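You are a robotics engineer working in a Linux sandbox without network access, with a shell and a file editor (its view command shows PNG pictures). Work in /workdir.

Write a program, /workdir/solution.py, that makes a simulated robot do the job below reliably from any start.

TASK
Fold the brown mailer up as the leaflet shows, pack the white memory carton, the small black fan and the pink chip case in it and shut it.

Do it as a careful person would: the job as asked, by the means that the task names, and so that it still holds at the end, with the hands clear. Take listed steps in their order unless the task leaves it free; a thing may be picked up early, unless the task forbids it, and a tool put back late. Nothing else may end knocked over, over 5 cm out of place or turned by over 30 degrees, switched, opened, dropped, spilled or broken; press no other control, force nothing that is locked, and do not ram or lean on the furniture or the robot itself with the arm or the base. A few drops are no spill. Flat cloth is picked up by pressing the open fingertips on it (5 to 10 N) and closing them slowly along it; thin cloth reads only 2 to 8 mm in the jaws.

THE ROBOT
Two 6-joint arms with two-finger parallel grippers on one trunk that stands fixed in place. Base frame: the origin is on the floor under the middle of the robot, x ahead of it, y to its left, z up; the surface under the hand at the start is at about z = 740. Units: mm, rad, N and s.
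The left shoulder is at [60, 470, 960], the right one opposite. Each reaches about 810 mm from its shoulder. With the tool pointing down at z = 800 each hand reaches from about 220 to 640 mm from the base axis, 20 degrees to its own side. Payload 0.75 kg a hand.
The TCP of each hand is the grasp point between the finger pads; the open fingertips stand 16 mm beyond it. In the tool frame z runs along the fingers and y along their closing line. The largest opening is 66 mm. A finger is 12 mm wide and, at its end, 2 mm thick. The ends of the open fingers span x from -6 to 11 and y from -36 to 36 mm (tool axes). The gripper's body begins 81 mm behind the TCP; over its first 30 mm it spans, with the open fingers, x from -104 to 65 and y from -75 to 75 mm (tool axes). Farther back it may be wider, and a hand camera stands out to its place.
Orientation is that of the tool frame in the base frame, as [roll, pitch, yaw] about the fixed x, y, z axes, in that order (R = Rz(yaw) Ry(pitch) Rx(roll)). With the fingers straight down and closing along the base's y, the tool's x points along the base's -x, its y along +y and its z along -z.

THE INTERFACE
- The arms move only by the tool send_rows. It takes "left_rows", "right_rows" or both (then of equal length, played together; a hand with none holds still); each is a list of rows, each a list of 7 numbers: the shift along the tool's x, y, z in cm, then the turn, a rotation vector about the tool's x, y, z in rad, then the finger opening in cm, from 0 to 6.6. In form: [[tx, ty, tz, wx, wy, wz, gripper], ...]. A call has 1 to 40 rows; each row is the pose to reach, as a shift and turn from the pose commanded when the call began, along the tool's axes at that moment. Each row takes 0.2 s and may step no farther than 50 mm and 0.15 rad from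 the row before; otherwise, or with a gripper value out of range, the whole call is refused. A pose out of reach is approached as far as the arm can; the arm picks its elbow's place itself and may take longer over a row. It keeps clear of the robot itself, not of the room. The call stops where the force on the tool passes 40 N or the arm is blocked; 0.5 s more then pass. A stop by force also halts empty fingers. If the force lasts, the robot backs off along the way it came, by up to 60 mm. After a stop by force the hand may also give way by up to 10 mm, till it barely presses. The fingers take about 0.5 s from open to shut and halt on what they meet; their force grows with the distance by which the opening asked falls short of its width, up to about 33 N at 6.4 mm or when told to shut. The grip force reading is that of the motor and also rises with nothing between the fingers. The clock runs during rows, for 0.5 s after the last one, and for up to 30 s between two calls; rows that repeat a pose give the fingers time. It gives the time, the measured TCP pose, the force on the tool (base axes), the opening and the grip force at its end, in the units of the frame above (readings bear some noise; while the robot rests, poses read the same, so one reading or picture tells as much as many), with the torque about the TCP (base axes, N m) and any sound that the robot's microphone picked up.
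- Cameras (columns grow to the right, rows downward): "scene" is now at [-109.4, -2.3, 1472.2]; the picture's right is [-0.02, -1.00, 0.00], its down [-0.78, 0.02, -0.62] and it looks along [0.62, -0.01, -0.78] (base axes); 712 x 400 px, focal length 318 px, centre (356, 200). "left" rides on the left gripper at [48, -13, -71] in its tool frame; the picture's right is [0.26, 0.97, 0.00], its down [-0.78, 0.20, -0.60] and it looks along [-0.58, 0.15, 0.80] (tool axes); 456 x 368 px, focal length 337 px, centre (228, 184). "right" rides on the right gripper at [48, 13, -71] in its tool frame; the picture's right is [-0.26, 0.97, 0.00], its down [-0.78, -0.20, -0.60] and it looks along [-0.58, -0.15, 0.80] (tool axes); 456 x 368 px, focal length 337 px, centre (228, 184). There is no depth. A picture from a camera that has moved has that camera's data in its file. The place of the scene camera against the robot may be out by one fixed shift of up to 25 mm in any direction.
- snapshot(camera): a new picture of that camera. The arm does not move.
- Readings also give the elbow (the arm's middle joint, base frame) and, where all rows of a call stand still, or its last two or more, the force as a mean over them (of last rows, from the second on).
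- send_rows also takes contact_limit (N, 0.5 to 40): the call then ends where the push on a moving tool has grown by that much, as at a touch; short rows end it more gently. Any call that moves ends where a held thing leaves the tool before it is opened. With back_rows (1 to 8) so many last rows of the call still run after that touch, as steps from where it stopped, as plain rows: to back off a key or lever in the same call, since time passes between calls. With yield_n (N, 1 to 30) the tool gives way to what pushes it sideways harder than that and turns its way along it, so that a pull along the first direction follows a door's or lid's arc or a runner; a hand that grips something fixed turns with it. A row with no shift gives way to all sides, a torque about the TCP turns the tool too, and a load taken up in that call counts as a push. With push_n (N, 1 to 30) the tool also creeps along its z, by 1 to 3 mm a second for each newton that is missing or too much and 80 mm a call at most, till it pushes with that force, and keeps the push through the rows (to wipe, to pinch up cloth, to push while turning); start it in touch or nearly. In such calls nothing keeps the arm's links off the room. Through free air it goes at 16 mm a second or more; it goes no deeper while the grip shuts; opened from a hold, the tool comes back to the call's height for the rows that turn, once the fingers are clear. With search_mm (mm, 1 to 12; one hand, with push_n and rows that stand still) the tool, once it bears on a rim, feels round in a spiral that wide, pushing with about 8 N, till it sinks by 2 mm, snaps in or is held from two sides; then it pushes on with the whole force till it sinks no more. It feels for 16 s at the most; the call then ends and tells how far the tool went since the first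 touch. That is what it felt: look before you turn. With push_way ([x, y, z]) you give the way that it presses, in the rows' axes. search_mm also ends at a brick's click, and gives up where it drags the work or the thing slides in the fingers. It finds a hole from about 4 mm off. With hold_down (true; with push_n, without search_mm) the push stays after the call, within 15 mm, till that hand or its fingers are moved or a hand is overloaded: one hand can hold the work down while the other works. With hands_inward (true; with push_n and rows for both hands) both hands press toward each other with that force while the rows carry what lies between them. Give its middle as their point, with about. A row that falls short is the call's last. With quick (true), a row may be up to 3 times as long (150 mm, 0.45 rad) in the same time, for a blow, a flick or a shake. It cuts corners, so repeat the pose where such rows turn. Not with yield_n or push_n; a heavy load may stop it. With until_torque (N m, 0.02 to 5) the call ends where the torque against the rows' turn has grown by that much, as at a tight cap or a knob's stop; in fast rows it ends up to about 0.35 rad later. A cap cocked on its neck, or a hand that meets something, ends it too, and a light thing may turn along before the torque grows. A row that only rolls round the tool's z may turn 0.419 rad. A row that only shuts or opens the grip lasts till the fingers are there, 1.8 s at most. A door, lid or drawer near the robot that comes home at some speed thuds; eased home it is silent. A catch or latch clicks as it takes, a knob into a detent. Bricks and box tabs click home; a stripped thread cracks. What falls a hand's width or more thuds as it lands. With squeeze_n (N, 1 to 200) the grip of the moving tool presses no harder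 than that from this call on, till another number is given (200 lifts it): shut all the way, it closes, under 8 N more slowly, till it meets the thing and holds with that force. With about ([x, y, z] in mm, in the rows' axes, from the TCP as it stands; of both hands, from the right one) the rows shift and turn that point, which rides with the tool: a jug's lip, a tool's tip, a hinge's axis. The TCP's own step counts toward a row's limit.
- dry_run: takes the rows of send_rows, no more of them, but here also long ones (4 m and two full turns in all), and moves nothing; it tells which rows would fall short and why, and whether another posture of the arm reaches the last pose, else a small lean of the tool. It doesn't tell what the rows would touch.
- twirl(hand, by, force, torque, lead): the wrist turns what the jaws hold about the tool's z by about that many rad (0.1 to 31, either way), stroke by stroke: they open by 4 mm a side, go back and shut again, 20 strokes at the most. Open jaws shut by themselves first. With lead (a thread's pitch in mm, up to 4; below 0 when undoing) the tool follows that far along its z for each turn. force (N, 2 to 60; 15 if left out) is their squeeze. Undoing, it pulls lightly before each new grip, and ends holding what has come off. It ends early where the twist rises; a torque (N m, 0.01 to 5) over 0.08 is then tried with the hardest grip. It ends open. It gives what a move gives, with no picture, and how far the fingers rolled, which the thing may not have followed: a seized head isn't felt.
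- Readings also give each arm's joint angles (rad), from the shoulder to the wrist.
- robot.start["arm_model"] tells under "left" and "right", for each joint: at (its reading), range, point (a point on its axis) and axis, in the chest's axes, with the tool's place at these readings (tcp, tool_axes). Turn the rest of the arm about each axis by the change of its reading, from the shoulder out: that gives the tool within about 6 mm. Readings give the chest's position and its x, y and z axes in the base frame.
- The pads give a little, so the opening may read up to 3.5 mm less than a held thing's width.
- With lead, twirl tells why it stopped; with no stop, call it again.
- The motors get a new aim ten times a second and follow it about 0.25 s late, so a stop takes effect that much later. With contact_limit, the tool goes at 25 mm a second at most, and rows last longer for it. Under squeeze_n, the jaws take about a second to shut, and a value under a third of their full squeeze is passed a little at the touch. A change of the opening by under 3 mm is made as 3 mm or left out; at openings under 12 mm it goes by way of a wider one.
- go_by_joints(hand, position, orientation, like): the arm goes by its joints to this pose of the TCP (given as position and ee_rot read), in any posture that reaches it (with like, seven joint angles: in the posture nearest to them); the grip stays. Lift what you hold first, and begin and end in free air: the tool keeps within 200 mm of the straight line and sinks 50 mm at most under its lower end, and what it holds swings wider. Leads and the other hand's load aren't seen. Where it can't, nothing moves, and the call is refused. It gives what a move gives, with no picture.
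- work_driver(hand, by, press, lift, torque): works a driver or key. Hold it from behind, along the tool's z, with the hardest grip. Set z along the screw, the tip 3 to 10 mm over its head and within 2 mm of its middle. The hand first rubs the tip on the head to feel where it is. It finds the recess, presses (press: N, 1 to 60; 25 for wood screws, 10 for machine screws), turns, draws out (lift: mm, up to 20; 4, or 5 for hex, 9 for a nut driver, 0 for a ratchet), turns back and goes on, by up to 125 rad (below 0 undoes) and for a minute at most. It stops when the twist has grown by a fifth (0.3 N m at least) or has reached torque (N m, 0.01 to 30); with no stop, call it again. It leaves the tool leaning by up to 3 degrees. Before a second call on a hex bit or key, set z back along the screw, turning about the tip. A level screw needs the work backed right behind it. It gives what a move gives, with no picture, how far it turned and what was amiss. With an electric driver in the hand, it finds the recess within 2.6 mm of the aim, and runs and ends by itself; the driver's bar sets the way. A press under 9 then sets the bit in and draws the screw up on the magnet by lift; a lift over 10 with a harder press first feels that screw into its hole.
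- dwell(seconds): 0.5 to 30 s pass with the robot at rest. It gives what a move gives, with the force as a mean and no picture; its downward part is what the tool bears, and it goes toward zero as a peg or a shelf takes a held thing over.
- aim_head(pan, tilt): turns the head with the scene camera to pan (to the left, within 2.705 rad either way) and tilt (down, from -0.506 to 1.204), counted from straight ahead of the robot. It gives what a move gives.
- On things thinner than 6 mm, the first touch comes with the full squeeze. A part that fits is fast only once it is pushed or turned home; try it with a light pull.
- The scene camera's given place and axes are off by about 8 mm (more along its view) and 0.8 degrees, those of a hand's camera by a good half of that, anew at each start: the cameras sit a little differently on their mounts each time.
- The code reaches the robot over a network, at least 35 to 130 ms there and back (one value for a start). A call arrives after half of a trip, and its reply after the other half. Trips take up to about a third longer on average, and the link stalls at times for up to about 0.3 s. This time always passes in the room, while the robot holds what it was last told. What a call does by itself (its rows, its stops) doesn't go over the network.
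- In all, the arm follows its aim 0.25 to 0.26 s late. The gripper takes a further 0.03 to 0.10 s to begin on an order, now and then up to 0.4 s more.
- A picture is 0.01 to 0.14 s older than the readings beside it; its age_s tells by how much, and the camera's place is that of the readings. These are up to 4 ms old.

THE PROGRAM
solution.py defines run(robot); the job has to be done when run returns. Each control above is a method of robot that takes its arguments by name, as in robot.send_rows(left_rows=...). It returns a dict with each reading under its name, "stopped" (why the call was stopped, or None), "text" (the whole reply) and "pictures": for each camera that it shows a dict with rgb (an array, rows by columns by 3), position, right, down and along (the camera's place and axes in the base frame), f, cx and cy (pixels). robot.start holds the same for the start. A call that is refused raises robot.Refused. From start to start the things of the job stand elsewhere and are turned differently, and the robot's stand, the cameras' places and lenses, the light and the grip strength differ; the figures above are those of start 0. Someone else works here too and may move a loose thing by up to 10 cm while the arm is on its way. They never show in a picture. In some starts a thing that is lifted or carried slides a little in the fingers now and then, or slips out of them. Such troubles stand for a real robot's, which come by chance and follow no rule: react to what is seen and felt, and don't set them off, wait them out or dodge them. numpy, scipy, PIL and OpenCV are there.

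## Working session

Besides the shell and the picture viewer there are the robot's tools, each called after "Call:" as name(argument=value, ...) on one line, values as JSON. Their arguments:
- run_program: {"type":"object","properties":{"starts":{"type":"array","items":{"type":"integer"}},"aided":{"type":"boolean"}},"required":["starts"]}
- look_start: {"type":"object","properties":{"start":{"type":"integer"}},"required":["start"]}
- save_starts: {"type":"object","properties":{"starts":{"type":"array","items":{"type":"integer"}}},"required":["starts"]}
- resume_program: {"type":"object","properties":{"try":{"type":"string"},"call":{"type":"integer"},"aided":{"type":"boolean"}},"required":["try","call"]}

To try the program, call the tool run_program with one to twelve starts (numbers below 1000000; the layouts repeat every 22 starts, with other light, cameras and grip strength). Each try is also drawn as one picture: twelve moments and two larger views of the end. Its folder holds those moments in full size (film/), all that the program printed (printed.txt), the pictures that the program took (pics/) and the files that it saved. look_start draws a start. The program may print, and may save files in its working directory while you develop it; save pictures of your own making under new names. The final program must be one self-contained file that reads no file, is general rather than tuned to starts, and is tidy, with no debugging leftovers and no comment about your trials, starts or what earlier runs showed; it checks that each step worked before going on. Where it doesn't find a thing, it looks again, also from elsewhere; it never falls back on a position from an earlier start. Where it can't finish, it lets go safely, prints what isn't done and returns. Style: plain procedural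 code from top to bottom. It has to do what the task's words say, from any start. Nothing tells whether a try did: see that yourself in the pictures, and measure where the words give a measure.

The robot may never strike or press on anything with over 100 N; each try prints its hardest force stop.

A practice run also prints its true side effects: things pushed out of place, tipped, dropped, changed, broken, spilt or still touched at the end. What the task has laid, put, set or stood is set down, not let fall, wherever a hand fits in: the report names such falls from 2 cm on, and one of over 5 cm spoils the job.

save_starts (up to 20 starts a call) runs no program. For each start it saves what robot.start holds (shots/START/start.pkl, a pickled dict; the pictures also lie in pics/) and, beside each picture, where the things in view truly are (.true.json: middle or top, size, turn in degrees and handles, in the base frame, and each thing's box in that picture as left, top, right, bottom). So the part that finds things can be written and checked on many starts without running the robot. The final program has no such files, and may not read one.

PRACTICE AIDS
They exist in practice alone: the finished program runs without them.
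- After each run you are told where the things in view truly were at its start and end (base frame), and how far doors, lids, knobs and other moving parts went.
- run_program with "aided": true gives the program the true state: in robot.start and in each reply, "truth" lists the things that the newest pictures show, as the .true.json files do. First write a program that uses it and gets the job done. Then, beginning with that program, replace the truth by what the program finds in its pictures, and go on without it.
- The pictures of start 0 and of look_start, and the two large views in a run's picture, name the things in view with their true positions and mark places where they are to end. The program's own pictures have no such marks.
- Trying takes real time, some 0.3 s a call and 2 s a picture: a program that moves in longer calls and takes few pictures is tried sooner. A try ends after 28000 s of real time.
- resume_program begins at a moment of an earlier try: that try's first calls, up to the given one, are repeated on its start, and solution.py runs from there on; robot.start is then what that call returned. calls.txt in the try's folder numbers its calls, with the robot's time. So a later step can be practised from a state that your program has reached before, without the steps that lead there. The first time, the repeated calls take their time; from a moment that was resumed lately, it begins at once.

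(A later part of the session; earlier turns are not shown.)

```bash
cd /workdir && cat src/a_core.py src/b_mailer.py
```

```text
"""Fold the brown mailer, pack the carton, the fan and the chip case in it, and shut it."""
from contextlib import suppress

import cv2
import numpy as np
from scipy.ndimage import map_coordinates
from scipy.optimize import least_squares
from scipy.spatial.transform import Rotation

HANDS = ('left', 'right')
SIDES = {'left': 1, 'right': -1}
TABLE = 740.
X, Y, Z = np.eye(3)
DOWN = np.diag([-1., 1, -1])
TIP = np.array([3., 0, 16])
JOINTS = [0, 1, 3, 4, 5, 6]
STIFFNESS = np.array([125., 260, 230, 42, 60, 17])

ARM = {}
NOW = {}


class GiveUp(Exception):
    """A step cannot be done."""


def attempts(trouble, count=3):
    """Count the tries at a step, and give up when they are spent."""
    yield from range(count)
    raise GiveUp(trouble)


# ---------------------------------------------------------------- poses

def unit(v):
    return np.asarray(v, float) / np.linalg.norm(v)


def spin(vector):
    return cv2.Rodrigues(np.asarray(vector, float))[0]


def turn(axis, degrees):
    return spin(unit(axis) * np.radians(degrees))


def turn_vector(R):
    return Rotation.from_matrix(R).as_rotvec()


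def pose(R, p):
    M = np.eye(4)
    M[:3, :3], M[:3, 3] = R, p
    return M


def inverse(M):
    return pose(M[:3, :3].T, -M[:3, :3].T @ M[:3, 3])


def apply(M, points):
    return np.asarray(points, float) @ M[:3, :3].T + M[:3, 3]


def squared_up(R):
    U, _, V = np.linalg.svd(R)
    return U @ V


def camera_pose(shot):
    return pose(squared_up(np.array([shot['right'], shot['down'], shot['along']]).T), shot['position'])


def heading(M):
    return np.degrees(np.arctan2(M[1, 0], M[0, 0]))


def wrapped(degrees):
    return (degrees + 180) % 360 - 180


def lean(azimuth, tilt, yaw):
    """Fingers down and closing along the y axis turned by yaw, then tilted to point toward the azimuth."""
    return turn(turn(Z, azimuth)[:, 1], -tilt) @ turn(Z, yaw) @ DOWN


def at(R, p, point=TIP):
    """The tool pose that puts a point of the tool at p."""
    return pose(R, np.asarray(p, float) - R @ np.asarray(point, float))


# ---------------------------------------------------------------- kinematics

def chain(hand, q):
    arm, A, points, axes = ARM[hand], np.eye(4), [], []
    for point, axis, angle in zip(arm['points'], arm['axes'], q - arm['zero']):
        points.append(A[:3, :3] @ point + A[:3, 3])
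        axes.append(A[:3, :3] @ axis)
        R = spin(axis * angle)
        A = A @ pose(R, point - R @ point)
    return A @ arm['tool'], np.array(points), np.array(axes)


def forward(hand, q):
    return chain(hand, q)[0]


def jacobian(hand, q):
    M, points, axes = chain(hand, q)
    return M, np.vstack([np.cross(axes, M[:3, 3] - points).T, axes.T])


def solve(hand, goal, q, margin=.03, calm=0.):
    """Joint angles near q for a pose, and how far they miss it (mm). Calm keeps a straight wrist from spinning."""
    low, high = ARM[hand]['range'].T
    start, stay = q, np.array([0, 0, 0, calm, 0, calm]) ** 2
    for _ in range(40):
        M, J = jacobian(hand, q)
        J[3:] *= 50
        error = np.r_[goal[:3, 3] - M[:3, 3], 50 * turn_vector(goal[:3, :3] @ M[:3, :3].T)]
        stiff, pull = J.T @ J + np.diag(stay + 4), J.T @ error + stay * (start - q)
        step = np.linalg.solve(stiff, pull)
        stuck = np.where(step < 0, q <= low + margin, q >= high - margin)
        if stuck.any():
            step = np.linalg.solve(stiff + np.diag(1e12 * stuck), pull)
        if np.abs(step).max() < 3e-5:
            break
        q = np.clip(q + step * min(1, .3 / np.abs(step).max()), low + margin, high - margin)
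    return q, np.linalg.norm(error)


def joints(hand):
    return ARM[hand]['q'] + ARM[hand]['offset']


def tool(hand):
    return forward(hand, joints(hand))


def aimed(hand):
    return forward(hand, ARM[hand]['aim'])


def tip(hand, point=TIP):
    return apply(tool(hand), point)


# ---------------------------------------------------------------- moving

def take_readings(reply):
    NOW['reply'] = reply
    for hand in HANDS:
        arm = ARM[hand]
        arm['read'] = pose(Rotation.from_euler('xyz', reply[hand + '_ee_rot']).as_matrix(), reply[hand + '_position'])
        arm['q'] = solve(hand, arm['read'], np.array(reply[hand + '_joint angles'])[JOINTS], -.1)[0]
        arm['width'] = reply[hand + '_gripper_width']


def connect(robot, start):
    NOW.update(robot=robot, angles=dict.fromkeys(CREASES, 0.))
    for hand in HANDS:
        model = start['arm_model'][hand]
        chest = np.array(start['chest position']).round(-1)
        ARM[hand] = dict(
            zero=np.array(model['at'])[JOINTS], range=np.array(model['range'])[JOINTS],
            points=np.array(model['point'])[JOINTS] + chest, axes=[unit(model['axis'][j]) for j in JOINTS],
            tool=pose(squared_up(np.array(model['tool_axes']).T), np.array(model['tcp']) + chest),
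            offset=np.zeros(6), bias=np.zeros(6), way=np.zeros(6), grip=66., adrift=True)
    take_readings(start)
    for hand, arm in ARM.items():
        arm.update(command=arm['read'], aim=arm['q'], mount=inverse(arm['read']) @ camera_pose(start['pictures'][hand]))


def lead(hand, q, way, push):
    """How far the command must lead the joints against their sag, their friction and a force at the fingertips."""
    sag = np.radians([0, .05 + .8 * q[1], -.1, 0, .1, 0])
    friction = np.radians([.14, .8 + .5 * q[1], .3, .2, .22, .2])
    M, J = jacobian(hand, q)
    torque = J.T @ np.r_[push, np.cross(M[:3, :3] @ TIP, push)] / 1000
    return friction * way - sag + ARM[hand]['bias'] + torque / STIFFNESS


def between(A, B, share):
    R = A[:3, :3] @ spin(turn_vector(A[:3, :3].T @ B[:3, :3]) * share)
    return at(R, apply(A, TIP) * (1 - share) + apply(B, TIP) * share)


def steps_between(A, B, step):
    far = np.linalg.norm(apply(A, TIP) - apply(B, TIP)) / step
    return int(max(far, np.linalg.norm(turn_vector(A[:3, :3].T @ B[:3, :3])) / min(.135, step / 120))) + 1


def send(commands, **options):
    """Play lists of commanded poses, 40 rows at a time; False if the robot stopped early."""
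    for first in range(0, max(map(len, commands.values())), 40):
        rows = {}
        for hand, poses in commands.items():
            back = inverse(ARM[hand]['command'])
            rows[hand + '_rows'] = [
                [*map(float, (back @ M)[:3, 3] / 10), *map(float, turn_vector((back @ M)[:3, :3])),
                 float(ARM[hand]['grip'] / 10)] for M in poses[first:first + 40]]
        reply = NOW['robot'].send_rows(**rows, **options)
        take_readings(reply)
        for hand, poses in commands.items():
            ARM[hand]['command'] = poses[first:first + 40][-1]
            ARM[hand]['adrift'] |= 'short by' in reply['text']
        if reply['stopped']:
            for hand, arm in ARM.items():
                if hand in commands or hand + ' hand' in reply['stopped']:
                    arm.update(command=arm['read'], aim=joints(hand), adrift=True)
            return False
    return True


def anchor(hand):
    """Rows count from the robot's own commanded pose: make it the one kept here. Needs free air."""
    arm = ARM[hand]
    try:
        take_readings(NOW['robot'].go_by_joints(
            hand=hand, position=arm['command'][:3, 3].tolist(), like=list(NOW['reply'][hand + '_joint angles']),
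            orientation=Rotation.from_matrix(arm['command'][:3, :3]).as_euler('xyz').tolist()))
        arm['adrift'] = False
    except NOW['robot'].Refused:
        pass


def in_small_steps(commands, step=45.):
    """Put rows between commanded poses that lie too far apart for one row."""
    hands = list(commands)
    result = {hand: [] for hand in hands}
    last = {hand: ARM[hand]['command'] for hand in hands}
    for row in zip(*commands.values()):
        count = 1 + int(max(max(np.linalg.norm(M[:3, 3] - last[hand][:3, 3]) / step,
                                np.linalg.norm(turn_vector(M[:3, :3] @ last[hand][:3, :3].T)) / .14)
                            for hand, M in zip(hands, row)))
        for hand, M in zip(hands, row):
            result[hand] += [between(last[hand], M, (i + 1) / count) for i in range(count)]
            last[hand] = M
    return result


def travel(paths, step=25., push=None, rest=1, **options):
    """Lead the true tools of one or both hands through equally many poses, on from their last aims."""
    poses = {hand: [aimed(hand)] for hand in paths}
    for goals in zip(*paths.values()):
        count = max(steps_between(poses[hand][-1], goal, step) for hand, goal in zip(paths, goals))
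        for hand, goal in zip(paths, goals):
            poses[hand] += [between(poses[hand][-1], goal, (i + 1) / count) for i in range(count)]
    commands = {}
    for hand in paths:
        arm, commands[hand] = ARM[hand], []
        q = arm['aim']
        force = np.asarray((push or {}).get(hand, np.zeros(3)), float)
        for goal in poses[hand][1:]:
            last, (q, miss) = q, solve(hand, goal, q, calm=6)
            if miss > 12:
                raise GiveUp('a place is out of reach of the %s hand' % hand)
            arm['way'] = np.clip(arm['way'] + (q - last) / np.radians(.12), -1, 1)
            commands[hand].append(forward(hand, q - arm['offset'] + lead(hand, q, arm['way'], force)))
        commands[hand] += commands[hand][-1:] * rest
        arm['aim'] = q
    return send(in_small_steps(commands, min(45., 1.6 * step)), **options)


def move(hand, path, grip=None, push=None, **options):
    if grip is not None:
        ARM[hand]['grip'] = grip
    return travel({hand: path if isinstance(path, list) else [path]},
                  push=None if push is None else {hand: push}, **options)


def place(hand, path, tolerance=1., tries=4, **options):
    """Move through free air and correct until the fingertips are at the last pose."""
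    goal = path[-1] if isinstance(path, list) else path
    move(hand, path, **options)
    for _ in range(tries):
        if np.linalg.norm(tip(hand) - apply(goal, TIP)) < tolerance:
            break
        arm = ARM[hand]
        arm['bias'] = np.clip(arm['bias'] + .5 * (arm['aim'] - joints(hand)), -.015, .015)
        arm['aim'] = joints(hand)
        move(hand, goal, rest=0)
    return np.linalg.norm(tip(hand) - apply(goal, TIP))


def posture_for(hand, path):
    """The joint angles at the first pose from which the arm follows the whole path best, and its miss (mm)."""
    low, high = ARM[hand]['range'].T
    poses = [between(A, B, share) for A, B in zip(path, path[1:]) for share in np.linspace(0, 1, steps_between(A, B, 30) + 1)[1:]]
    seeds = [solve(hand, path[0], np.r_[.8, .5, 1.4, 0, 1.2, roll])[0] for roll in (-2.2, -.7, .7, 2.2)]
    seeds += [q * [1, 1, 1, 1, -1, 1] - np.pi * np.sign(q) * [0, 0, 0, 1, 0, 1] for q in seeds]
    found = []
    for seed in seeds:
        first, miss = solve(hand, path[0], seed)
        if any(np.abs(first - other).max() < .05 for _, _, other in found):
            continue
        q, room = first, min(1, *(first - low), *(high - first))
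        for goal in poses:
            q, error = solve(hand, goal, q, calm=6)
            miss, room = max(miss, error), min(room, *(q - low), *(high - q))
        miss += 50 * max(0, .12 - room)
        found.append((max(miss, 2) / 2 - room + min(.6, max(0, -1.5 * first[4])), miss, first))
    _, miss, first = min(found, key=lambda entry: entry[0])
    return first, miss


def swing(hand, goal, ahead=(), grip=None, **options):
    """Go by the joints through free air, into the posture that suits the poses ahead."""
    arm = ARM[hand]
    q, miss = posture_for(hand, [goal, *ahead])
    if miss > 12:
        raise GiveUp('a place is out of reach of the %s hand' % hand)
    if np.abs(q - arm['aim']).max() < .03 and grip in (None, arm['grip']):
        return
    arm['bias'] = np.zeros(6)
    count = int(np.abs((q - arm['aim']) / [.07, .07, .09, .12, .12, .12]).max()) + 1
    move(hand, [forward(hand, arm['aim'] + (q - arm['aim']) * (i + 1) / count) for i in range(count)],
         grip, step=40, **options)
    if arm['adrift']:
        anchor(hand)


def set_grip(hand, width, rest=1, **options):
    ARM[hand]['grip'] = width
    return send({hand: [ARM[hand]['command']] * rest}, **options)


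def wait(seconds):
    take_readings(NOW['robot'].dwell(seconds=seconds))


def raised(M, height):
    return pose(np.eye(3), height * Z) @ M


def lift(hand, height, **options):
    return move(hand, raised(aimed(hand), height), **options)


def backed(M, distance):
    """A tool pose drawn back along the fingers."""
    return M @ pose(np.eye(3), -Z * distance)


def unload(hand):
    """Take the push off a fingertip that rests on something, so that it is about to rise."""
    arm, q = ARM[hand], joints(hand)
    arm['way'] = np.clip(np.linalg.solve(jacobian(hand, q)[1], np.r_[Z, 0, 0, 0]) / np.radians(.03), -1, 1)
    send(in_small_steps({hand: [forward(hand, arm['q'] + lead(hand, q, arm['way'], np.zeros(3)))]}))

# ---------------------------------------------------------------- the mailer
# Its frame: origin under the middle of the base, u (x) toward the lid, v (y) to the left.

CARD = 2.6


def mirrored(half):
    return half + [(u, -v) for u, v in half[::-1]]


def mailer_panels():
    """For each panel: its parent, a point and the axis of its crease, and its outline in the flat blank."""
    panels = {
        'base': (None, (0, 0), X, mirrored([(-59, 98.2), (59, 98.2)])),
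        'front': ('base', (-59, 0), Y, mirrored(
            [(-111.5, 3), (-114.5, 7.5), (-122, 10.5), (-122, 95.5), (-59, 95.5)])),
        'back': ('base', (59, 0), -Y, mirrored([(59, 95.5), (121.9, 95.5)])),
        'lid': ('back', (121.9, 0), -Y, mirrored([(121.9, 87.6), (236.1, 87.6)])),
        'tuck': ('lid', (236.1, 0), -Y, mirrored(
            [(236.1, 82.5), (273, 82.5), (283, 79.7), (290.7, 72.3), (293.7, 61.5)]))}
    ear = [(62.3, 95.5), (62.3, 149.8), (104, 149.8), (119, 123), (119, 95.5)]
    sides = {
        'front ear': ('front', 95, [(-u, v) for u, v in ear[::-1]]),
        'back ear': ('back', 95, ear),
        'wing': ('lid', 87.3, [(124.8, 87.6), (129.2, 104.6), (144.8, 122.7), (172.4, 141), (211.3, 141), (229.5, 87.6)]),
        'outer': ('base', 98.25, [(-60.5, 98.2), (-60.5, 161.4), (60.5, 161.4), (60.5, 98.2)]),
        'top': ('outer', 161.4, [(-56.5, 161.4), (-56.5, 168.1), (56.5, 168.1), (56.5, 161.4)]),
        'inner': ('top', 168.1, [(-56.5, 168.1), (-53.2, 229.2), (-42, 229.2), (-40, 231.6), (-22, 231.6), (-20, 229.2),
                                 (20, 229.2), (22, 231.6), (40, 231.6), (42, 229.2), (53.2, 229.2), (56.5, 168.1)])}
    for side, sign in SIDES.items():
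        for name, (parent, v, outline) in sides.items():
            panels[side + ' ' + name] = (parent if parent in panels else side + ' ' + parent, (0, sign * v), sign * X,
                                         [(a, sign * b) for a, b in outline[::sign]])
    return panels


PANELS = mailer_panels()
CREASES = list(PANELS)[1:]
OUTLINES = {name: np.c_[outline, np.full(len(outline), CARD / 2)] for name, (_, _, _, outline) in PANELS.items()}


def folded(angles):
    """Where each panel lies in the mailer's frame when its creases stand at these angles."""
    frames = {}
    for name, (parent, point, axis, _) in PANELS.items():
        point, R = np.r_[point, CARD / 2], spin(axis * np.radians(angles.get(name, 0.)))
        frames[name] = frames.get(parent, np.eye(4)) @ pose(R, point - R @ point)
    return frames
```

```bash
cd /workdir && python3 dev/mk.py && wc -l solution.py && cat dev/mk.py && cat dev/h2.py && cat s
```

```text
1670 solution.py
# mk.py [aid=track,item] [extra files] [@run_start:call]: build solution.py (dev) = src/* + harness
import sys,pickle,glob,base64
S=None; AID=[]; src=''.join(open(f).read()+'\n' for f in sorted(glob.glob('/workdir/src/*.py')))+open('/workdir/dev/h2.py').read()
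for a in sys.argv[1:]:
    if a[0]=='@':
        r,n=a[1:].split(':'); S=(int(n),pickle.load(open(f'/workdir/runs/{r}/states.pkl','rb'))[int(n)])
    elif a.startswith('aid='): AID=a[4:].split(',')
    else: src+=open(f'/workdir/dev/{a}.py').read()+'\n'
open('/workdir/solution.py','w').write(src+'AID=%r\nimport base64\nSTATE=pickle.loads(base64.b64decode(%r))\n'%(AID,base64.b64encode(pickle.dumps(S))))

# ======== dev harness 2: logs every move, keeps the looks; AID says which parts use the truth
import pickle, sys, time, os, traceback
np.set_printoptions(precision=1,suppress=True,linewidth=220)
DBG=dict(n=0,S={},A={},T={},G=np.eye(4),shown={},k=0,B=None)
def say(*a): print(DBG['n'],*a,file=DBG['out'],flush=True)
def mine(n):
    n=n[13:].replace(' wall top',' top').replace(' wall','').replace(' flap','').replace('lid wing','wing'); return n
def short(n):
    w=n.split(); return {'front':'fw','back':'bw','lid':'lid','tuck':'tk'}.get(n) or w[0][0].upper()+w[1][0]
def note(r):
    for t in r.get('truth') or []:
        if 'now' in t and t['name'].startswith('brown'): DBG['A'][mine(t['name'])]=t['now']
        elif t['name']=='brown mailer': DBG['B']=pose(turn(Z,t['yaw']+90),[t['centre'][0],t['centre'][1],740]); DBG['m']=t
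        else: DBG['T'][t['name']]=t
class Spy:
    def __init__(s,r): s.r=r; s.start=r.start; s.Refused=r.Refused
    def __getattr__(s,k):
        def f(**kw):
            keep(); r=getattr(s.r,k)(**kw); DBG['n']+=1; note(r)
            if k=='snapshot': DBG['shot']=r['pictures'][kw['camera']]
            if r.get('stopped') or 'short' in r['text']: say('STOP',where(),str(r.get('stopped'))[:90],[l[40:170] for l in r['text'].split('\n') if 'short' in l])
            for l in r['text'].split('\n'):
                if 'heard' in l: say('HEARD',l[-60:])
            return r
        return f
def keep(): DBG['S'][DBG['n']]=pickle.dumps((ARM,{k:v for k,v in NOW.items() if k not in('robot','reply','room','blue')},SEATS,DBG['G']))
def where():
    f=sys._getframe(1)
    while f and f.f_code.co_name in('where','f','send','travel','move','place','lift','leave','set_grip','swing','wait','st','press','unload','carry','look','track','picture','match_item','sightings','attempts','<listcomp>'): f=f.f_back
    return '%s:%d'%(f.f_code.co_name,f.f_lineno-f.f_code.co_firstlineno)
def delta():
    d={k:v for k,v in DBG['A'].items() if abs(v-DBG['shown'].get(k,0))>=2.5}; DBG['shown'].update(d)
    return ' '.join('%s=%.0f'%(short(k),v) for k,v in d.items())
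def slip():
    if DBG['B'] is None: return ''
    E=inverse(NOW['box'])@DBG['G']@DBG['B']; e=(round(E[0,3]),round(E[1,3]),round(heading(E)),DBG['m']['tilt'])
    return 'box%d,%d,%d,t%d'%e if max(map(abs,e))>1 else ''
def st(h,tag=''):
    if 'box' not in NOW: return
    B=NOW['box']; r=NOW['reply']
    say(where()+tag,h[0],'%.0f,%.0f,%.0f'%tuple(apply(inverse(B),tip(h))),'g%.1f/%.0f'%(r[h+'_gripper_width'],r[h+'_grasp_force']),'F%.0f,%.0f,%.0f'%tuple(np.array(r[h+'_force'])@B[:3,:3]),delta(),slip())
def send(commands,_f=send,**o):
    r=_f(commands,**o); DBG['h']=list(commands)[0]; w=where()
    quiet=sys._getframe(1).f_code.co_name=='travel' and 'place' in [sys._getframe(k).f_code.co_name for k in (2,3)]
    if not quiet and (not w.startswith(('park','stand_back','calib')) or delta_pending()): st(DBG['h'])
    return r
def delta_pending(): return any(abs(v-DBG['shown'].get(k,0))>=2.5 for k,v in DBG['A'].items())
def place(hand,path,_f=place,**o):
    r=_f(hand,path,**o); st(hand,'e%.1f'%r); return r
def wait(seconds,_f=wait): _f(seconds); st(DBG['h'],'w')
def picture(camera,_f=picture):
    v=_f(camera); s=dict(DBG['shot']); s['rgb']=cv2.imencode('.png',s['rgb'])[1]; v['shot']=s; return v
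def dump(kind,views,**k):
    DBG['k']+=1
    pickle.dump(dict(kind=kind,where=where(),n=DBG['n'],shots=[(v['camera'],v['shot']) for v in views],ARM=ARM,SEATS=SEATS,box=NOW.get('box'),angles=dict(NOW.get('angles',{})),
        true_box=None if DBG['B'] is None else DBG['G']@DBG['B'],true_angles=dict(DBG['A']),things=DBG['T'],G=DBG['G'],tilt=DBG.get('m',{}).get('tilt'),**k),open('look%03d.pkl'%DBG['k'],'wb'))
def calibrate(_f=calibrate):
    _f()
    if DBG['B'] is not None: DBG['G']=NOW['box']@inverse(DBG['B'])
    say('CAL t',NOW['reply']['t'],NOW['box'][:2,3],round(heading(NOW['box']),1),'G',None if DBG['B'] is None else ((NOW['box']-DBG['B'])[:2,3],round(heading(DBG['G']),1)),*[np.degrees(ARM[h]['offset']) for h in HANDS])
def track(views,doubtful,*a,_f=track,**k):
    dump('look',views,doubtful=doubtful); before=slip(); r=True; t=time.time()
    if 'track' in AID: NOW['box']=DBG['G']@DBG['B']; NOW['angles'].update(DBG['A'])
    else: r=_f(views,doubtful,*a,**k)
    err=' '.join('%s%+.0f'%(short(n),angle(n)-v) for n,v in DBG['A'].items() if abs(angle(n)-v)>4)
    say('LOOK',DBG['k'],where(),'t%.0f'%NOW['reply']['t'],'(%.0f,%.0f,%.0f)'%(*NOW['box'][:2,3],heading(NOW['box'])),'was',before,' '.join('%s=%.0f'%(short(n),angle(n)) for n in doubtful),'| err',slip(),err,r,'%.0fs'%(time.time()-t)); return r
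def true_item(name):
    t=[t for k,t in DBG['T'].items() if name in k]
    return DBG['G']@pose(turn(Z,t[0]['yaw']),[*t[0]['centre'][:2],t[0]['foot_top_z'][0]]) if t else None
def match_item(view,name,near,reach,*a,_f=match_item):
    dump('item',[view],name=name,near=near,reach=reach); T=true_item(name)
    M,s=(T,1) if 'item' in AID else _f(view,name,near,reach,*a)
    say('ITEM',DBG['k'],where(),name,M[:3,3],round(heading(M)),'%.2f'%s,'err',None if T is None else ((M-T)[:3,3],round((heading(M)-heading(T)+45)%90-45))); return M,s
def pack(name,_f=pack):
    _f(name); v=picture('right'); dump('packed',[v],name=name)
    if DBG['B'] is not None: say('PACKED',*['%s %s %.0f t%s'%(n[0],(inverse(DBG['G']@DBG['B'])@true_item(n))[:3,3],heading(inverse(DBG['G']@DBG['B'])@true_item(n)),[t['tilt'] for k,t in DBG['T'].items() if n in k][0]) for n in ITEMS if true_item(n) is not None])
def let_go(_f=let_go):
    e=sys.exc_info(); say('GIVEUP',e[1],[f.name for f in traceback.extract_tb(e[2])][1:]); _f()
def run(robot,_f=globals().get('run')):
    DBG['out']=open('out.txt','w'); note(robot.start); robot=Spy(robot)
    try:
        if STATE:
            DBG['n']=STATE[0]; a,n,s,DBG['G']=pickle.loads(STATE[1]); ARM.update(a); NOW.update(n); SEATS.update(s); NOW['robot']=robot; NOW['reply']=robot.start
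            if 'left_position' in robot.start: take_readings(robot.start)
            chart_obstacles(picture('scene')); resume()
        elif 'do_job' in globals(): connect(robot,robot.start); do_job()
        else: _f(robot)
    except GiveUp as e: say('GIVEUP',e,[f.name for f in traceback.extract_tb(sys.exc_info()[2])][1:]); print('GIVEUP',e)
    finally:
        say('END t',NOW['reply']['t'],' '.join('%s=%.0f'%(short(k),v) for k,v in DBG['A'].items())); keep(); pickle.dump(DBG['S'],open('states.pkl','wb'))
#!/bin/bash
# s RUN [tail lines]: short view of all starts of a run
for d in $(ls -d /workdir/runs/${1}*); do echo "== ${d##*/}"; grep -E "${P:-STOP|PACKED|HEARD|DONE}" $d/out.txt | sed 's/stopped in row//;s/the force on the tool passed its limit at 40 N.*/40N/;s/ar as the arm can: //' | cut -c1-${W:-130} | head -${H:-10}; tail -${2:-2} $d/out.txt | cut -c1-${W:-170}; done
```

Call:
run_program(starts=[0,1,2,3,5,7,8,10,11,13,15,17], aided=true)

```text
start 0: the program ran to its end; ended at 1027 s after 519 calls; force stops 0; side effects: none; picture: runs/071_start0/film.png
truly, at the start (base frame, mm): brown mailer middle [340.0, 214.0, 741.0], turned -112.0 degrees; white memory carton middle [370.0, -131.0, 756.0], turned -86.0 degrees; brown mailer inside top [343.0, 213.0, 743.0], turned -112.0 degrees; small black fan middle [285.0, -136.0, 756.0], turned -82.0 degrees; pink chip case middle [451.0, -126.0, 756.0], turned -91.0 degrees; brown mailer back wall middle [423.0, 180.0, 741.0], turned to -0.0 degrees (shut 90.0, open 0.0); order board middle [370.0, -131.0, 744.0], turned -86.0 degrees; brown mailer right inner wall middle [264.0, 30.0, 741.0], turned to 0.0 degrees (shut 90.0, open 0.0); brown mailer front wall middle [256.0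, 248.0, 741.0], turned to 0.0 degrees (shut 90.0, open 0.0); brown mailer right wall top middle [277.0, 62.0, 741.0], turned to 0.0 degrees (shut 90.0, open 0.0); brown mailer left outer wall middle [389.0, 335.0, 741.0], turned to -0.0 degrees (shut 90.0, open 0.0); brown mailer right outer wall middle [290.0, 94.0, 741.0], turned to -0.0 degrees (shut 90.0, open 0.0); brown mailer left back ear middle [468.0, 293.0, 741.0], turned to 0.0 degrees (shut 90.0, open 0.0); brown mailer right back ear middle [376.0, 69.0, 741.0], turned to 0.0 degrees (shut 90.0, open 0.0); brown mailer left front ear middle [303.0, 360.0, 741.0], turned to -0.0 degrees (shut 90.0, open 0.0); brown mailer lid middle [506.0, 147.0, 741.0], turned to -0.0 degrees (shut 90.0, open 0.0)
truly, at the end (base frame, mm): brown mailer right wall top middle [403.0, 13.0, 805.0], turned to 81.6 degrees (shut 90.0, open 0.0); brown mailer left wall top middle [411.0, 203.0, 805.0], turned to 80.5 degrees (shut 90.0, open 0.0); order board middle [371.0, -138.0, 744.0], turned -85.0 degrees; brown mailer right outer wall middle [402.0, 10.0, 773.0], turned to 89.6 degrees (shut 90.0, open 0.0); brown mailer right lid wing middle [404.0, 21.0, 779.0], turned to 90.8 degrees (shut 90.0, open 0.0); brown mailer left outer wall middle [412.0, 206.0, 773.0], turned to 89.6 degrees (shut 90.0, open 0.0); brown mailer right inner wall middle [403.0, 17.0, 775.0], turned to 97.7 degrees (shut 90.0, open 0.0); brown mailer left lid wing middle [412.0, 194.0, 779.0], turned to 92.2 degrees (shut 90.0, open 0.0); brown mailer left inner wall middle [411.0, 199.0, 775.0], turned to 98.8 degrees (shut 90.0, open 0.0); brown mailer lid middle [407.0, 108.0, 802.0], turned to 91.1 degrees (shut 90.0, open 0.0); brown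 mailer front wall middle [348.0, 111.0, 773.0], turned to 89.2 degrees (shut 90.0, open 0.0); brown mailer tuck flap middle [351.0, 111.0, 772.0], turned to 88.5 degrees (shut 90.0, open 0.0); brown mailer back wall middle [465.0, 105.0, 773.0], turned to 91.2 degrees (shut 90.0, open 0.0); blue t-shirt middle [651.0, 508.0, 784.0], its own corners (two of the hem, then the upper outer ends) [[558.0, 500.0, 743.0], [662.0, 526.0, 742.0], [571.0, 383.0, 752.0], [583.0, 567.0, 741.0]], the middle of its top edge [761.0, 477.0, 744.0], 12% lying open; red thumb nut middle [528.0, -492.0, 850.0], turned -90.0 degrees; spacer sleeve middle [528.0, -492.0, 825.0], turned -90.0 degrees
truly, parts that move: brown mailer back wall turns from 90 (shut) to 0 (open) degrees: -0 at the start, -0.1 to 160.1 on the way, 91.2 at the end; brown mailer right inner wall turns from 90 (shut) to 0 (open) degrees: 0 at the start, -0.3 to 110.2 on the way, 97.7 at the end; brown mailer front wall turns from 90 (shut) to 0 (open) degrees: 0 at the start, 0 to 102.3 on the way, 89.2 at the end; brown mailer right wall top turns from 90 (shut) to 0 (open) degrees: 0 at the start, -0.5 to 99.1 on the way, 81.6 at the end; brown mailer left outer wall turns from 90 (shut) to 0 (open) degrees: -0 at the start, -1.2 to 90.6 on the way, 89.6 at the end; brown mailer right outer wall turns from 90 (shut) to 0 (open) degrees: -0 at the start, -2.7 to 90.4 on the way, 89.6 at the end; brown mailer left back ear turns from 90 (shut) to 0 (open) degrees: 0 at the start, -71.2 to 161.9 on the way, 89.5 at the end; brown mailer right back ear turns from 90 (shut) to 0 (open) degrees: 0 at the start, -39.7 to 153.7 on the way, 89.5 at the end
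The mailer is folded, packed and shut.

start 1: the program ran to its end; ended at 386 s after 212 calls; force stops 1, the hardest at 40 N; side effects: mailer flap is still touched; picture: runs/071_start1/film.png
truly, at the start (base frame, mm): brown mailer middle [334.0, 189.0, 741.0], turned -62.0 degrees; white memory carton middle [521.0, -195.0, 756.0], turned 10.0 degrees; brown mailer inside top [337.0, 191.0, 743.0], turned -62.0 degrees; small black fan middle [536.0, -279.0, 756.0], turned 14.0 degrees; pink chip case middle [507.0, -114.0, 756.0], turned 5.0 degrees; brown mailer front wall middle [254.0, 147.0, 741.0], turned to 0.0 degrees (shut 90.0, open 0.0); brown mailer right outer wall middle [395.0, 74.0, 741.0], turned to -0.0 degrees (shut 90.0, open 0.0); brown mailer right front ear middle [312.0, 40.0, 741.0], turned to -0.0 degrees (shut 90.0, open 0.0); brown mailer back wall middle [414.0, 232.0, 741.0], turned to -0.0 degrees (shut 90.0, open 0.0); brown mailer left front ear middle [198.0, 254.0, 741.0], turned to -0.0 degrees (shut 90.0, open 0.0); brown mailer left outer wall middle [273.0, 304.0, 741.0], turned to -0.0 degrees (shut 90.0, open 0.0); brown mailer right wall top middle [411.0, 43.0, 741.0], turned to 0.0 degrees (shut 90.0, open 0.0); brown mailer right back ear middle [469.0, 124.0, 741.0], turned to 0.0 degrees (shut 90.0, open 0.0); brown mailer left wall top middle [256.0, 335.0, 741.0], turned to 0.0 degrees (shut 90.0, open 0.0); brown mailer left back ear middle [356.0, 338.0, 741.0], turned to 0.0 degrees (shut 90.0, open 0.0); brown mailer right inner wall middle [427.0, 13.0, 741.0], turned to 0.0 degrees (shut 90.0, open 0.0)
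truly, at the end (base frame, mm): brown mailer middle [287.0, 158.0, 746.0], turned -91.0 degrees; white memory carton middle [521.0, -195.0, 756.0], turned 10.0 degrees; brown mailer inside top [291.0, 158.0, 748.0], turned -91.0 degrees; small black fan middle [536.0, -279.0, 756.0], turned 14.0 degrees; pink chip case middle [507.0, -114.0, 756.0], turned 5.0 degrees; brown mailer tuck flap middle [402.0, 157.0, 948.0], turned to -0.1 degrees (shut 90.0, open 0.0); brown mailer left lid wing middle [384.0, 267.0, 866.0], turned to 1.2 degrees (shut 90.0, open 0.0); brown mailer lid middle [382.0, 157.0, 865.0], turned to 9.2 degrees (shut 90.0, open 0.0); brown mailer right lid wing middle [382.0, 47.0, 866.0], turned to -1.4 degrees (shut 90.0, open 0.0); brown mailer back wall middle [358.0, 157.0, 780.0], turned to 63.2 degrees (shut 90.0, open 0.0); brown mailer left back ear middle [358.0, 279.0, 779.0], turned to 1.1 degrees (shut 90.0, open 0.0); brown mailer left outer wall middle [288.0, 288.0, 746.0], turned to 0.3 degrees (shut 90.0, open 0.0); brown mailer right back ear middle [355.0, 36.0, 779.0], turned to 0.0 degrees (shut 90.0, open 0.0); brown mailer left wall top middle [289.0, 323.0, 747.0], turned to 0.3 degrees (shut 90.0, open 0.0); brown mailer left inner wall middle [289.0, 357.0, 747.0], turned to -0.1 degrees (shut 90.0, open 0.0); brown mailer right inner wall middle [284.0, -41.0, 747.0], turned to -0.0 degrees (shut 90.0, open 0.0)
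truly, parts that move: brown mailer front wall turns from 90 (shut) to 0 (open) degrees: 0 at the start, 0 to 60 on the way, 32 at the end; brown mailer right outer wall turns from 90 (shut) to 0 (open) degrees: -0 at the start, -0.4 to 2.2 on the way, 0.4 at the end; brown mailer right front ear turns from 90 (shut) to 0 (open) degrees: -0 at the start, -0 to 1.5 on the way, 1 at the end; brown mailer back wall turns from 90 (shut) to 0 (open) degrees: -0 at the start, -0 to 111.1 on the way, 63.2 at the end; brown mailer left front ear turns from 90 (shut) to 0 (open) degrees: -0 at the start, -0 to 0.5 on the way, 0.5 at the end; brown mailer left outer wall turns from 90 (shut) to 0 (open) degrees: -0 at the start, -0 to 0.6 on the way, 0.3 at the end; brown mailer right wall top turns from 90 (shut) to 0 (open) degrees: 0 at the start, 0 to 0.6 on the way, 0.3 at the end; brown mailer right back ear turns from 90 (shut) to 0 (open) degrees: 0 at the start, 0 to 1.3 on the way, 0 at the end
Stopped: the mailer does not look as it should. Not done: folding the front and back walls, folding the side walls, packing, shutting the lid.

start 2: the program ran to its end; ended at 1176 s after 597 calls; force stops 0; side effects: none; picture: runs/071_start2/film.png
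truly, at the start (base frame, mm): brown mailer middle [384.0, 177.0, 741.0], turned -74.0 degrees; white memory carton middle [478.0, -255.0, 756.0], turned 60.0 degrees; brown mailer inside top [387.0, 178.0, 743.0], turned -74.0 degrees; small black fan middle [551.0, -298.0, 756.0], turned 64.0 degrees; pink chip case middle [407.0, -214.0, 756.0], turned 55.0 degrees; brown mailer right front ear middle [330.0, 36.0, 741.0], turned to -0.0 degrees (shut 90.0, open 0.0); brown mailer right outer wall middle [419.0, 52.0, 741.0], turned to -0.0 degrees (shut 90.0, open 0.0); brown mailer front wall middle [297.0, 153.0, 741.0], turned to 0.0 degrees (shut 90.0, open 0.0); brown mailer right wall top middle [428.0, 18.0, 741.0], turned to 0.0 degrees (shut 90.0, open 0.0); brown mailer right inner wall middle [437.0, -15.0, 741.0], turned to 0.0 degrees (shut 90.0, open 0.0); brown mailer right back ear middle [502.0, 84.0, 741.0], turned to 0.0 degrees (shut 90.0, open 0.0); brown mailer back wall middle [471.0, 201.0, 741.0], turned to -0.0 degrees (shut 90.0, open 0.0); brown mailer left front ear middle [265.0, 270.0, 741.0], turned to -0.0 degrees (shut 90.0, open 0.0); order board middle [478.0, -255.0, 744.0], turned 60.0 degrees; brown mailer left outer wall middle [349.0, 302.0, 741.0], turned to -0.0 degrees (shut 90.0, open 0.0); brown mailer right lid wing middle [587.0, 119.0, 741.0], turned to 0.0 degrees (shut 90.0, open 0.0)
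truly, at the end (base frame, mm): brown mailer right wall top middle [400.0, 6.0, 805.0], turned to 81.0 degrees (shut 90.0, open 0.0); brown mailer left wall top middle [405.0, 197.0, 805.0], turned to 80.5 degrees (shut 90.0, open 0.0); brown mailer right outer wall middle [400.0, 3.0, 773.0], turned to 89.6 degrees (shut 90.0, open 0.0); brown mailer right lid wing middle [401.0, 16.0, 780.0], turned to 92.6 degrees (shut 90.0, open 0.0); brown mailer right inner wall middle [400.0, 10.0, 775.0], turned to 98.2 degrees (shut 90.0, open 0.0); brown mailer left outer wall middle [405.0, 200.0, 773.0], turned to 89.6 degrees (shut 90.0, open 0.0); brown mailer left lid wing middle [406.0, 188.0, 780.0], turned to 91.1 degrees (shut 90.0, open 0.0); brown mailer left inner wall middle [405.0, 193.0, 775.0], turned to 98.8 degrees (shut 90.0, open 0.0); order board middle [478.0, -255.0, 744.0], turned 60.0 degrees; brown mailer lid middle [404.0, 101.0, 803.0], turned to 91.2 degrees (shut 90.0, open 0.0); brown mailer tuck flap middle [347.0, 103.0, 773.0], turned to 88.4 degrees (shut 90.0, open 0.0); brown mailer front wall middle [343.0, 103.0, 773.0], turned to 89.7 degrees (shut 90.0, open 0.0); brown mailer back wall middle [461.0, 100.0, 773.0], turned to 90.3 degrees (shut 90.0, open 0.0)
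truly, parts that move: brown mailer right front ear turns from 90 (shut) to 0 (open) degrees: -0 at the start, -0.8 to 152.3 on the way, 89.5 at the end; brown mailer right outer wall turns from 90 (shut) to 0 (open) degrees: -0 at the start, -1.7 to 90.4 on the way, 89.6 at the end; brown mailer front wall turns from 90 (shut) to 0 (open) degrees: 0 at the start, 0 to 101.5 on the way, 89.7 at the end; brown mailer right wall top turns from 90 (shut) to 0 (open) degrees: 0 at the start, -0.3 to 98 on the way, 81 at the end; brown mailer right inner wall turns from 90 (shut) to 0 (open) degrees: 0 at the start, -0.1 to 109.8 on the way, 98.2 at the end; brown mailer right back ear turns from 90 (shut) to 0 (open) degrees: 0 at the start, -45.1 to 150.2 on the way, 89.5 at the end; brown mailer back wall turns from 90 (shut) to 0 (open) degrees: -0 at the start, -0.1 to 163 on the way, 90.3 at the end; brown mailer left front ear turns from 90 (shut) to 0 (open) degrees: -0 at the start, -0 to 170.6 on the way, 89.5 at the end
The mailer is folded, packed and shut.

start 3: the program ran to its end; ended at 1171 s after 595 calls; force stops 0; side effects: none; picture: runs/071_start3/film.png
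truly, at the start (base frame, mm): brown mailer middle [407.0, 193.0, 741.0], turned -90.0 degrees; white memory carton middle [469.0, -188.0, 756.0], turned -84.0 degrees; brown mailer inside top [411.0, 193.0, 743.0], turned -90.0 degrees; small black fan middle [385.0, -197.0, 756.0], turned -80.0 degrees; pink chip case middle [551.0, -179.0, 756.0], turned -89.0 degrees; brown mailer front wall middle [317.0, 193.0, 741.0], turned to 0.0 degrees (shut 90.0, open 0.0); brown mailer right outer wall middle [408.0, 63.0, 741.0], turned to -0.0 degrees (shut 90.0, open 0.0); brown mailer right front ear middle [318.0, 72.0, 741.0], turned to -0.0 degrees (shut 90.0, open 0.0); brown mailer back wall middle [498.0, 194.0, 741.0], turned to -0.0 degrees (shut 90.0, open 0.0); brown mailer right wall top middle [408.0, 29.0, 741.0], turned to 0.0 degrees (shut 90.0, open 0.0); brown mailer left front ear middle [318.0, 314.0, 741.0], turned to -0.0 degrees (shut 90.0, open 0.0); brown mailer left outer wall middle [407.0, 323.0, 741.0], turned to -0.0 degrees (shut 90.0, open 0.0); brown mailer right back ear middle [497.0, 73.0, 741.0], turned to 0.0 degrees (shut 90.0, open 0.0); brown mailer right inner wall middle [408.0, -6.0, 741.0], turned to 0.0 degrees (shut 90.0, open 0.0); order board middle [469.0, -188.0, 744.0], turned -84.0 degrees; brown mailer left back ear middle [496.0, 315.0, 741.0], turned to 0.0 degrees (shut 90.0, open 0.0)
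truly, at the end (base frame, mm): brown mailer middle [406.0, 104.0, 741.0], turned -90.0 degrees; brown mailer right wall top middle [407.0, 8.0, 805.0], turned to 82.6 degrees (shut 90.0, open 0.0); brown mailer left wall top middle [405.0, 199.0, 805.0], turned to 81.7 degrees (shut 90.0, open 0.0); brown mailer right outer wall middle [407.0, 5.0, 773.0], turned to 89.6 degrees (shut 90.0, open 0.0); brown mailer left lid wing middle [405.0, 191.0, 785.0], turned to 89.5 degrees (shut 90.0, open 0.0); brown mailer right lid wing middle [406.0, 28.0, 788.0], turned to 119.3 degrees (shut 90.0, open 0.0); brown mailer right inner wall middle [407.0, 12.0, 774.0], turned to 96.7 degrees (shut 90.0, open 0.0); brown mailer left outer wall middle [405.0, 202.0, 773.0], turned to 89.6 degrees (shut 90.0, open 0.0); brown mailer left inner wall middle [405.0, 195.0, 774.0], turned to 97.6 degrees (shut 90.0, open 0.0); order board middle [469.0, -188.0, 744.0], turned -84.0 degrees; brown mailer lid middle [408.0, 104.0, 808.0], turned to 86.5 degrees (shut 90.0, open 0.0); brown mailer tuck flap middle [350.0, 103.0, 783.0], turned to 92.8 degrees (shut 90.0, open 0.0); brown mailer front wall middle [347.0, 103.0, 773.0], turned to 89.4 degrees (shut 90.0, open 0.0); brown mailer back wall middle [465.0, 104.0, 773.0], turned to 90.1 degrees (shut 90.0, open 0.0); blue t-shirt middle [702.0, 508.0, 784.0], its own corners (two of the hem, then the upper outer ends) [[608.0, 500.0, 743.0], [712.0, 526.0, 742.0], [621.0, 383.0, 752.0], [634.0, 567.0, 741.0]], the middle of its top edge [811.0, 476.0, 744.0], 12% lying open
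truly, parts that move: brown mailer front wall turns from 90 (shut) to 0 (open) degrees: 0 at the start, 0 to 97.7 on the way, 89.4 at the end; brown mailer right outer wall turns from 90 (shut) to 0 (open) degrees: -0 at the start, -0.9 to 90.4 on the way, 89.6 at the end; brown mailer right front ear turns from 90 (shut) to 0 (open) degrees: -0 at the start, -0.8 to 147.4 on the way, 89.5 at the end; brown mailer back wall turns from 90 (shut) to 0 (open) degrees: -0 at the start, -0.1 to 160.8 on the way, 90.1 at the end; brown mailer right wall top turns from 90 (shut) to 0 (open) degrees: 0 at the start, -0.2 to 99.1 on the way, 82.6 at the end; brown mailer left front ear turns from 90 (shut) to 0 (open) degrees: -0 at the start, -0.1 to 170.6 on the way, 89.5 at the end; brown mailer left outer wall turns from 90 (shut) to 0 (open) degrees: -0 at the start, -2.1 to 90.4 on the way, 89.6 at the end; brown mailer right back ear turns from 90 (shut) to 0 (open) degrees: 0 at the start, -40.9 to 159.6 on the way, 89.6 at the end
The mailer is folded, packed and shut.

start 5: the program ran to its end; ended at 1004 s after 505 calls; force stops 0; side effects: none; picture: runs/071_start5/film.png
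truly, at the start (base frame, mm): brown mailer middle [324.0, 231.0, 741.0], turned -96.0 degrees; white memory carton middle [486.0, -197.0, 756.0], turned 32.0 degrees; brown mailer inside top [328.0, 231.0, 743.0], turned -96.0 degrees; small black fan middle [531.0, -269.0, 756.0], turned 36.0 degrees; pink chip case middle [443.0, -128.0, 756.0], turned 27.0 degrees; order board middle [486.0, -197.0, 744.0], turned 32.0 degrees; brown mailer right inner wall middle [301.0, 33.0, 741.0], turned to 0.0 degrees (shut 90.0, open 0.0); brown mailer right wall top middle [305.0, 67.0, 741.0], turned to 0.0 degrees (shut 90.0, open 0.0); brown mailer right outer wall middle [309.0, 102.0, 741.0], turned to -0.0 degrees (shut 90.0, open 0.0); brown mailer right back ear middle [399.0, 101.0, 741.0], turned to 0.0 degrees (shut 90.0, open 0.0); brown mailer right front ear middle [221.0, 121.0, 741.0], turned to -0.0 degrees (shut 90.0, open 0.0); brown mailer front wall middle [234.0, 241.0, 741.0], turned to 0.0 degrees (shut 90.0, open 0.0); brown mailer back wall middle [414.0, 221.0, 741.0], turned to -0.0 degrees (shut 90.0, open 0.0); brown mailer right lid wing middle [490.0, 101.0, 741.0], turned to 0.0 degrees (shut 90.0, open 0.0); brown mailer left outer wall middle [338.0, 360.0, 741.0], turned to -0.0 degrees (shut 90.0, open 0.0); brown mailer lid middle [502.0, 211.0, 741.0], turned to -0.0 degrees (shut 90.0, open 0.0)
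truly, at the end (base frame, mm): brown mailer middle [384.0, 116.0, 741.0], turned -85.0 degrees; white memory carton middle [394.0, 72.0, 751.0], turned -175.0 degrees; brown mailer inside top [388.0, 116.0, 743.0], turned -85.0 degrees; small black fan middle [381.0, 164.0, 751.0], turned 9.0 degrees; pink chip case middle [390.0, 117.0, 751.0], turned 5.0 degrees; brown mailer left lid wing middle [403.0, 204.0, 859.0], turned to 92.0 degrees (shut 90.0, open 0.0); brown mailer left wall top middle [376.0, 211.0, 805.0], turned to 80.8 degrees (shut 90.0, open 0.0); brown mailer tuck flap middle [398.0, 117.0, 925.0], turned to 67.0 degrees (shut 90.0, open 0.0); brown mailer right lid wing middle [417.0, 32.0, 859.0], turned to 91.2 degrees (shut 90.0, open 0.0); brown mailer left outer wall middle [375.0, 214.0, 773.0], turned to 89.6 degrees (shut 90.0, open 0.0); brown mailer left inner wall middle [376.0, 207.0, 775.0], turned to 98.4 degrees (shut 90.0, open 0.0); brown mailer left front ear middle [343.0, 208.0, 772.0], turned to 89.6 degrees (shut 90.0, open 0.0); brown mailer lid middle [433.0, 120.0, 861.0], turned to 7.0 degrees (shut 90.0, open 0.0); brown mailer right wall top middle [392.0, 21.0, 805.0], turned to 84.3 degrees (shut 90.0, open 0.0); brown mailer right outer wall middle [392.0, 18.0, 773.0], turned to 89.6 degrees (shut 90.0, open 0.0); brown mailer right front ear middle [359.0, 18.0, 772.0], turned to 89.5 degrees (shut 90.0, open 0.0)
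truly, parts that move: brown mailer right inner wall turns from 90 (shut) to 0 (open) degrees: 0 at the start, 0 to 111.3 on the way, 95 at the end; brown mailer right wall top turns from 90 (shut) to 0 (open) degrees: 0 at the start, -0.2 to 98.9 on the way, 84.3 at the end; brown mailer right outer wall turns from 90 (shut) to 0 (open) degrees: -0 at the start, -3 to 90.5 on the way, 89.6 at the end; brown mailer right back ear turns from 90 (shut) to 0 (open) degrees: 0 at the start, -46.2 to 156.4 on the way, 89.5 at the end; brown mailer right front ear turns from 90 (shut) to 0 (open) degrees: -0 at the start, -0.8 to 159 on the way, 89.5 at the end; brown mailer front wall turns from 90 (shut) to 0 (open) degrees: 0 at the start, 0 to 100.2 on the way, 89.7 at the end; brown mailer back wall turns from 90 (shut) to 0 (open) degrees: -0 at the start, -0.1 to 163 on the way, 91.2 at the end; brown mailer right lid wing turns from 90 (shut) to 0 (open) degrees: 0 at the start, -15.5 to 153.5 on the way, 91.2 at the end
The mailer is folded, packed and shut.

start 7: the program ran to its end; ended at 668 s after 345 calls; force stops 0; side effects: none; picture: runs/071_start7/film.png
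truly, at the start (base frame, mm): brown mailer middle [281.0, 207.0, 741.0], turned -63.0 degrees; white memory carton middle [506.0, -163.0, 756.0], turned -3.0 degrees; brown mailer inside top [285.0, 209.0, 743.0], turned -63.0 degrees; small black fan middle [503.0, -248.0, 756.0], turned 1.0 degrees; pink chip case middle [510.0, -81.0, 756.0], turned -8.0 degrees; brown mailer back wall middle [362.0, 248.0, 741.0], turned to -0.0 degrees (shut 90.0, open 0.0); brown mailer right back ear middle [415.0, 139.0, 741.0], turned to 0.0 degrees (shut 90.0, open 0.0); brown mailer lid middle [442.0, 288.0, 741.0], turned to -0.0 degrees (shut 90.0, open 0.0); brown mailer right outer wall middle [339.0, 91.0, 741.0], turned to -0.0 degrees (shut 90.0, open 0.0); brown mailer right lid wing middle [492.0, 189.0, 741.0], turned to 0.0 degrees (shut 90.0, open 0.0); brown mailer right wall top middle [355.0, 60.0, 741.0], turned to 0.0 degrees (shut 90.0, open 0.0); brown mailer left back ear middle [307.0, 356.0, 741.0], turned to 0.0 degrees (shut 90.0, open 0.0); brown mailer front wall middle [200.0, 167.0, 741.0], turned to 0.0 degrees (shut 90.0, open 0.0); brown mailer left lid wing middle [393.0, 387.0, 741.0], turned to 0.0 degrees (shut 90.0, open 0.0); brown mailer right inner wall middle [370.0, 29.0, 741.0], turned to 0.0 degrees (shut 90.0, open 0.0); brown mailer left outer wall middle [223.0, 324.0, 741.0], turned to -0.0 degrees (shut 90.0, open 0.0)
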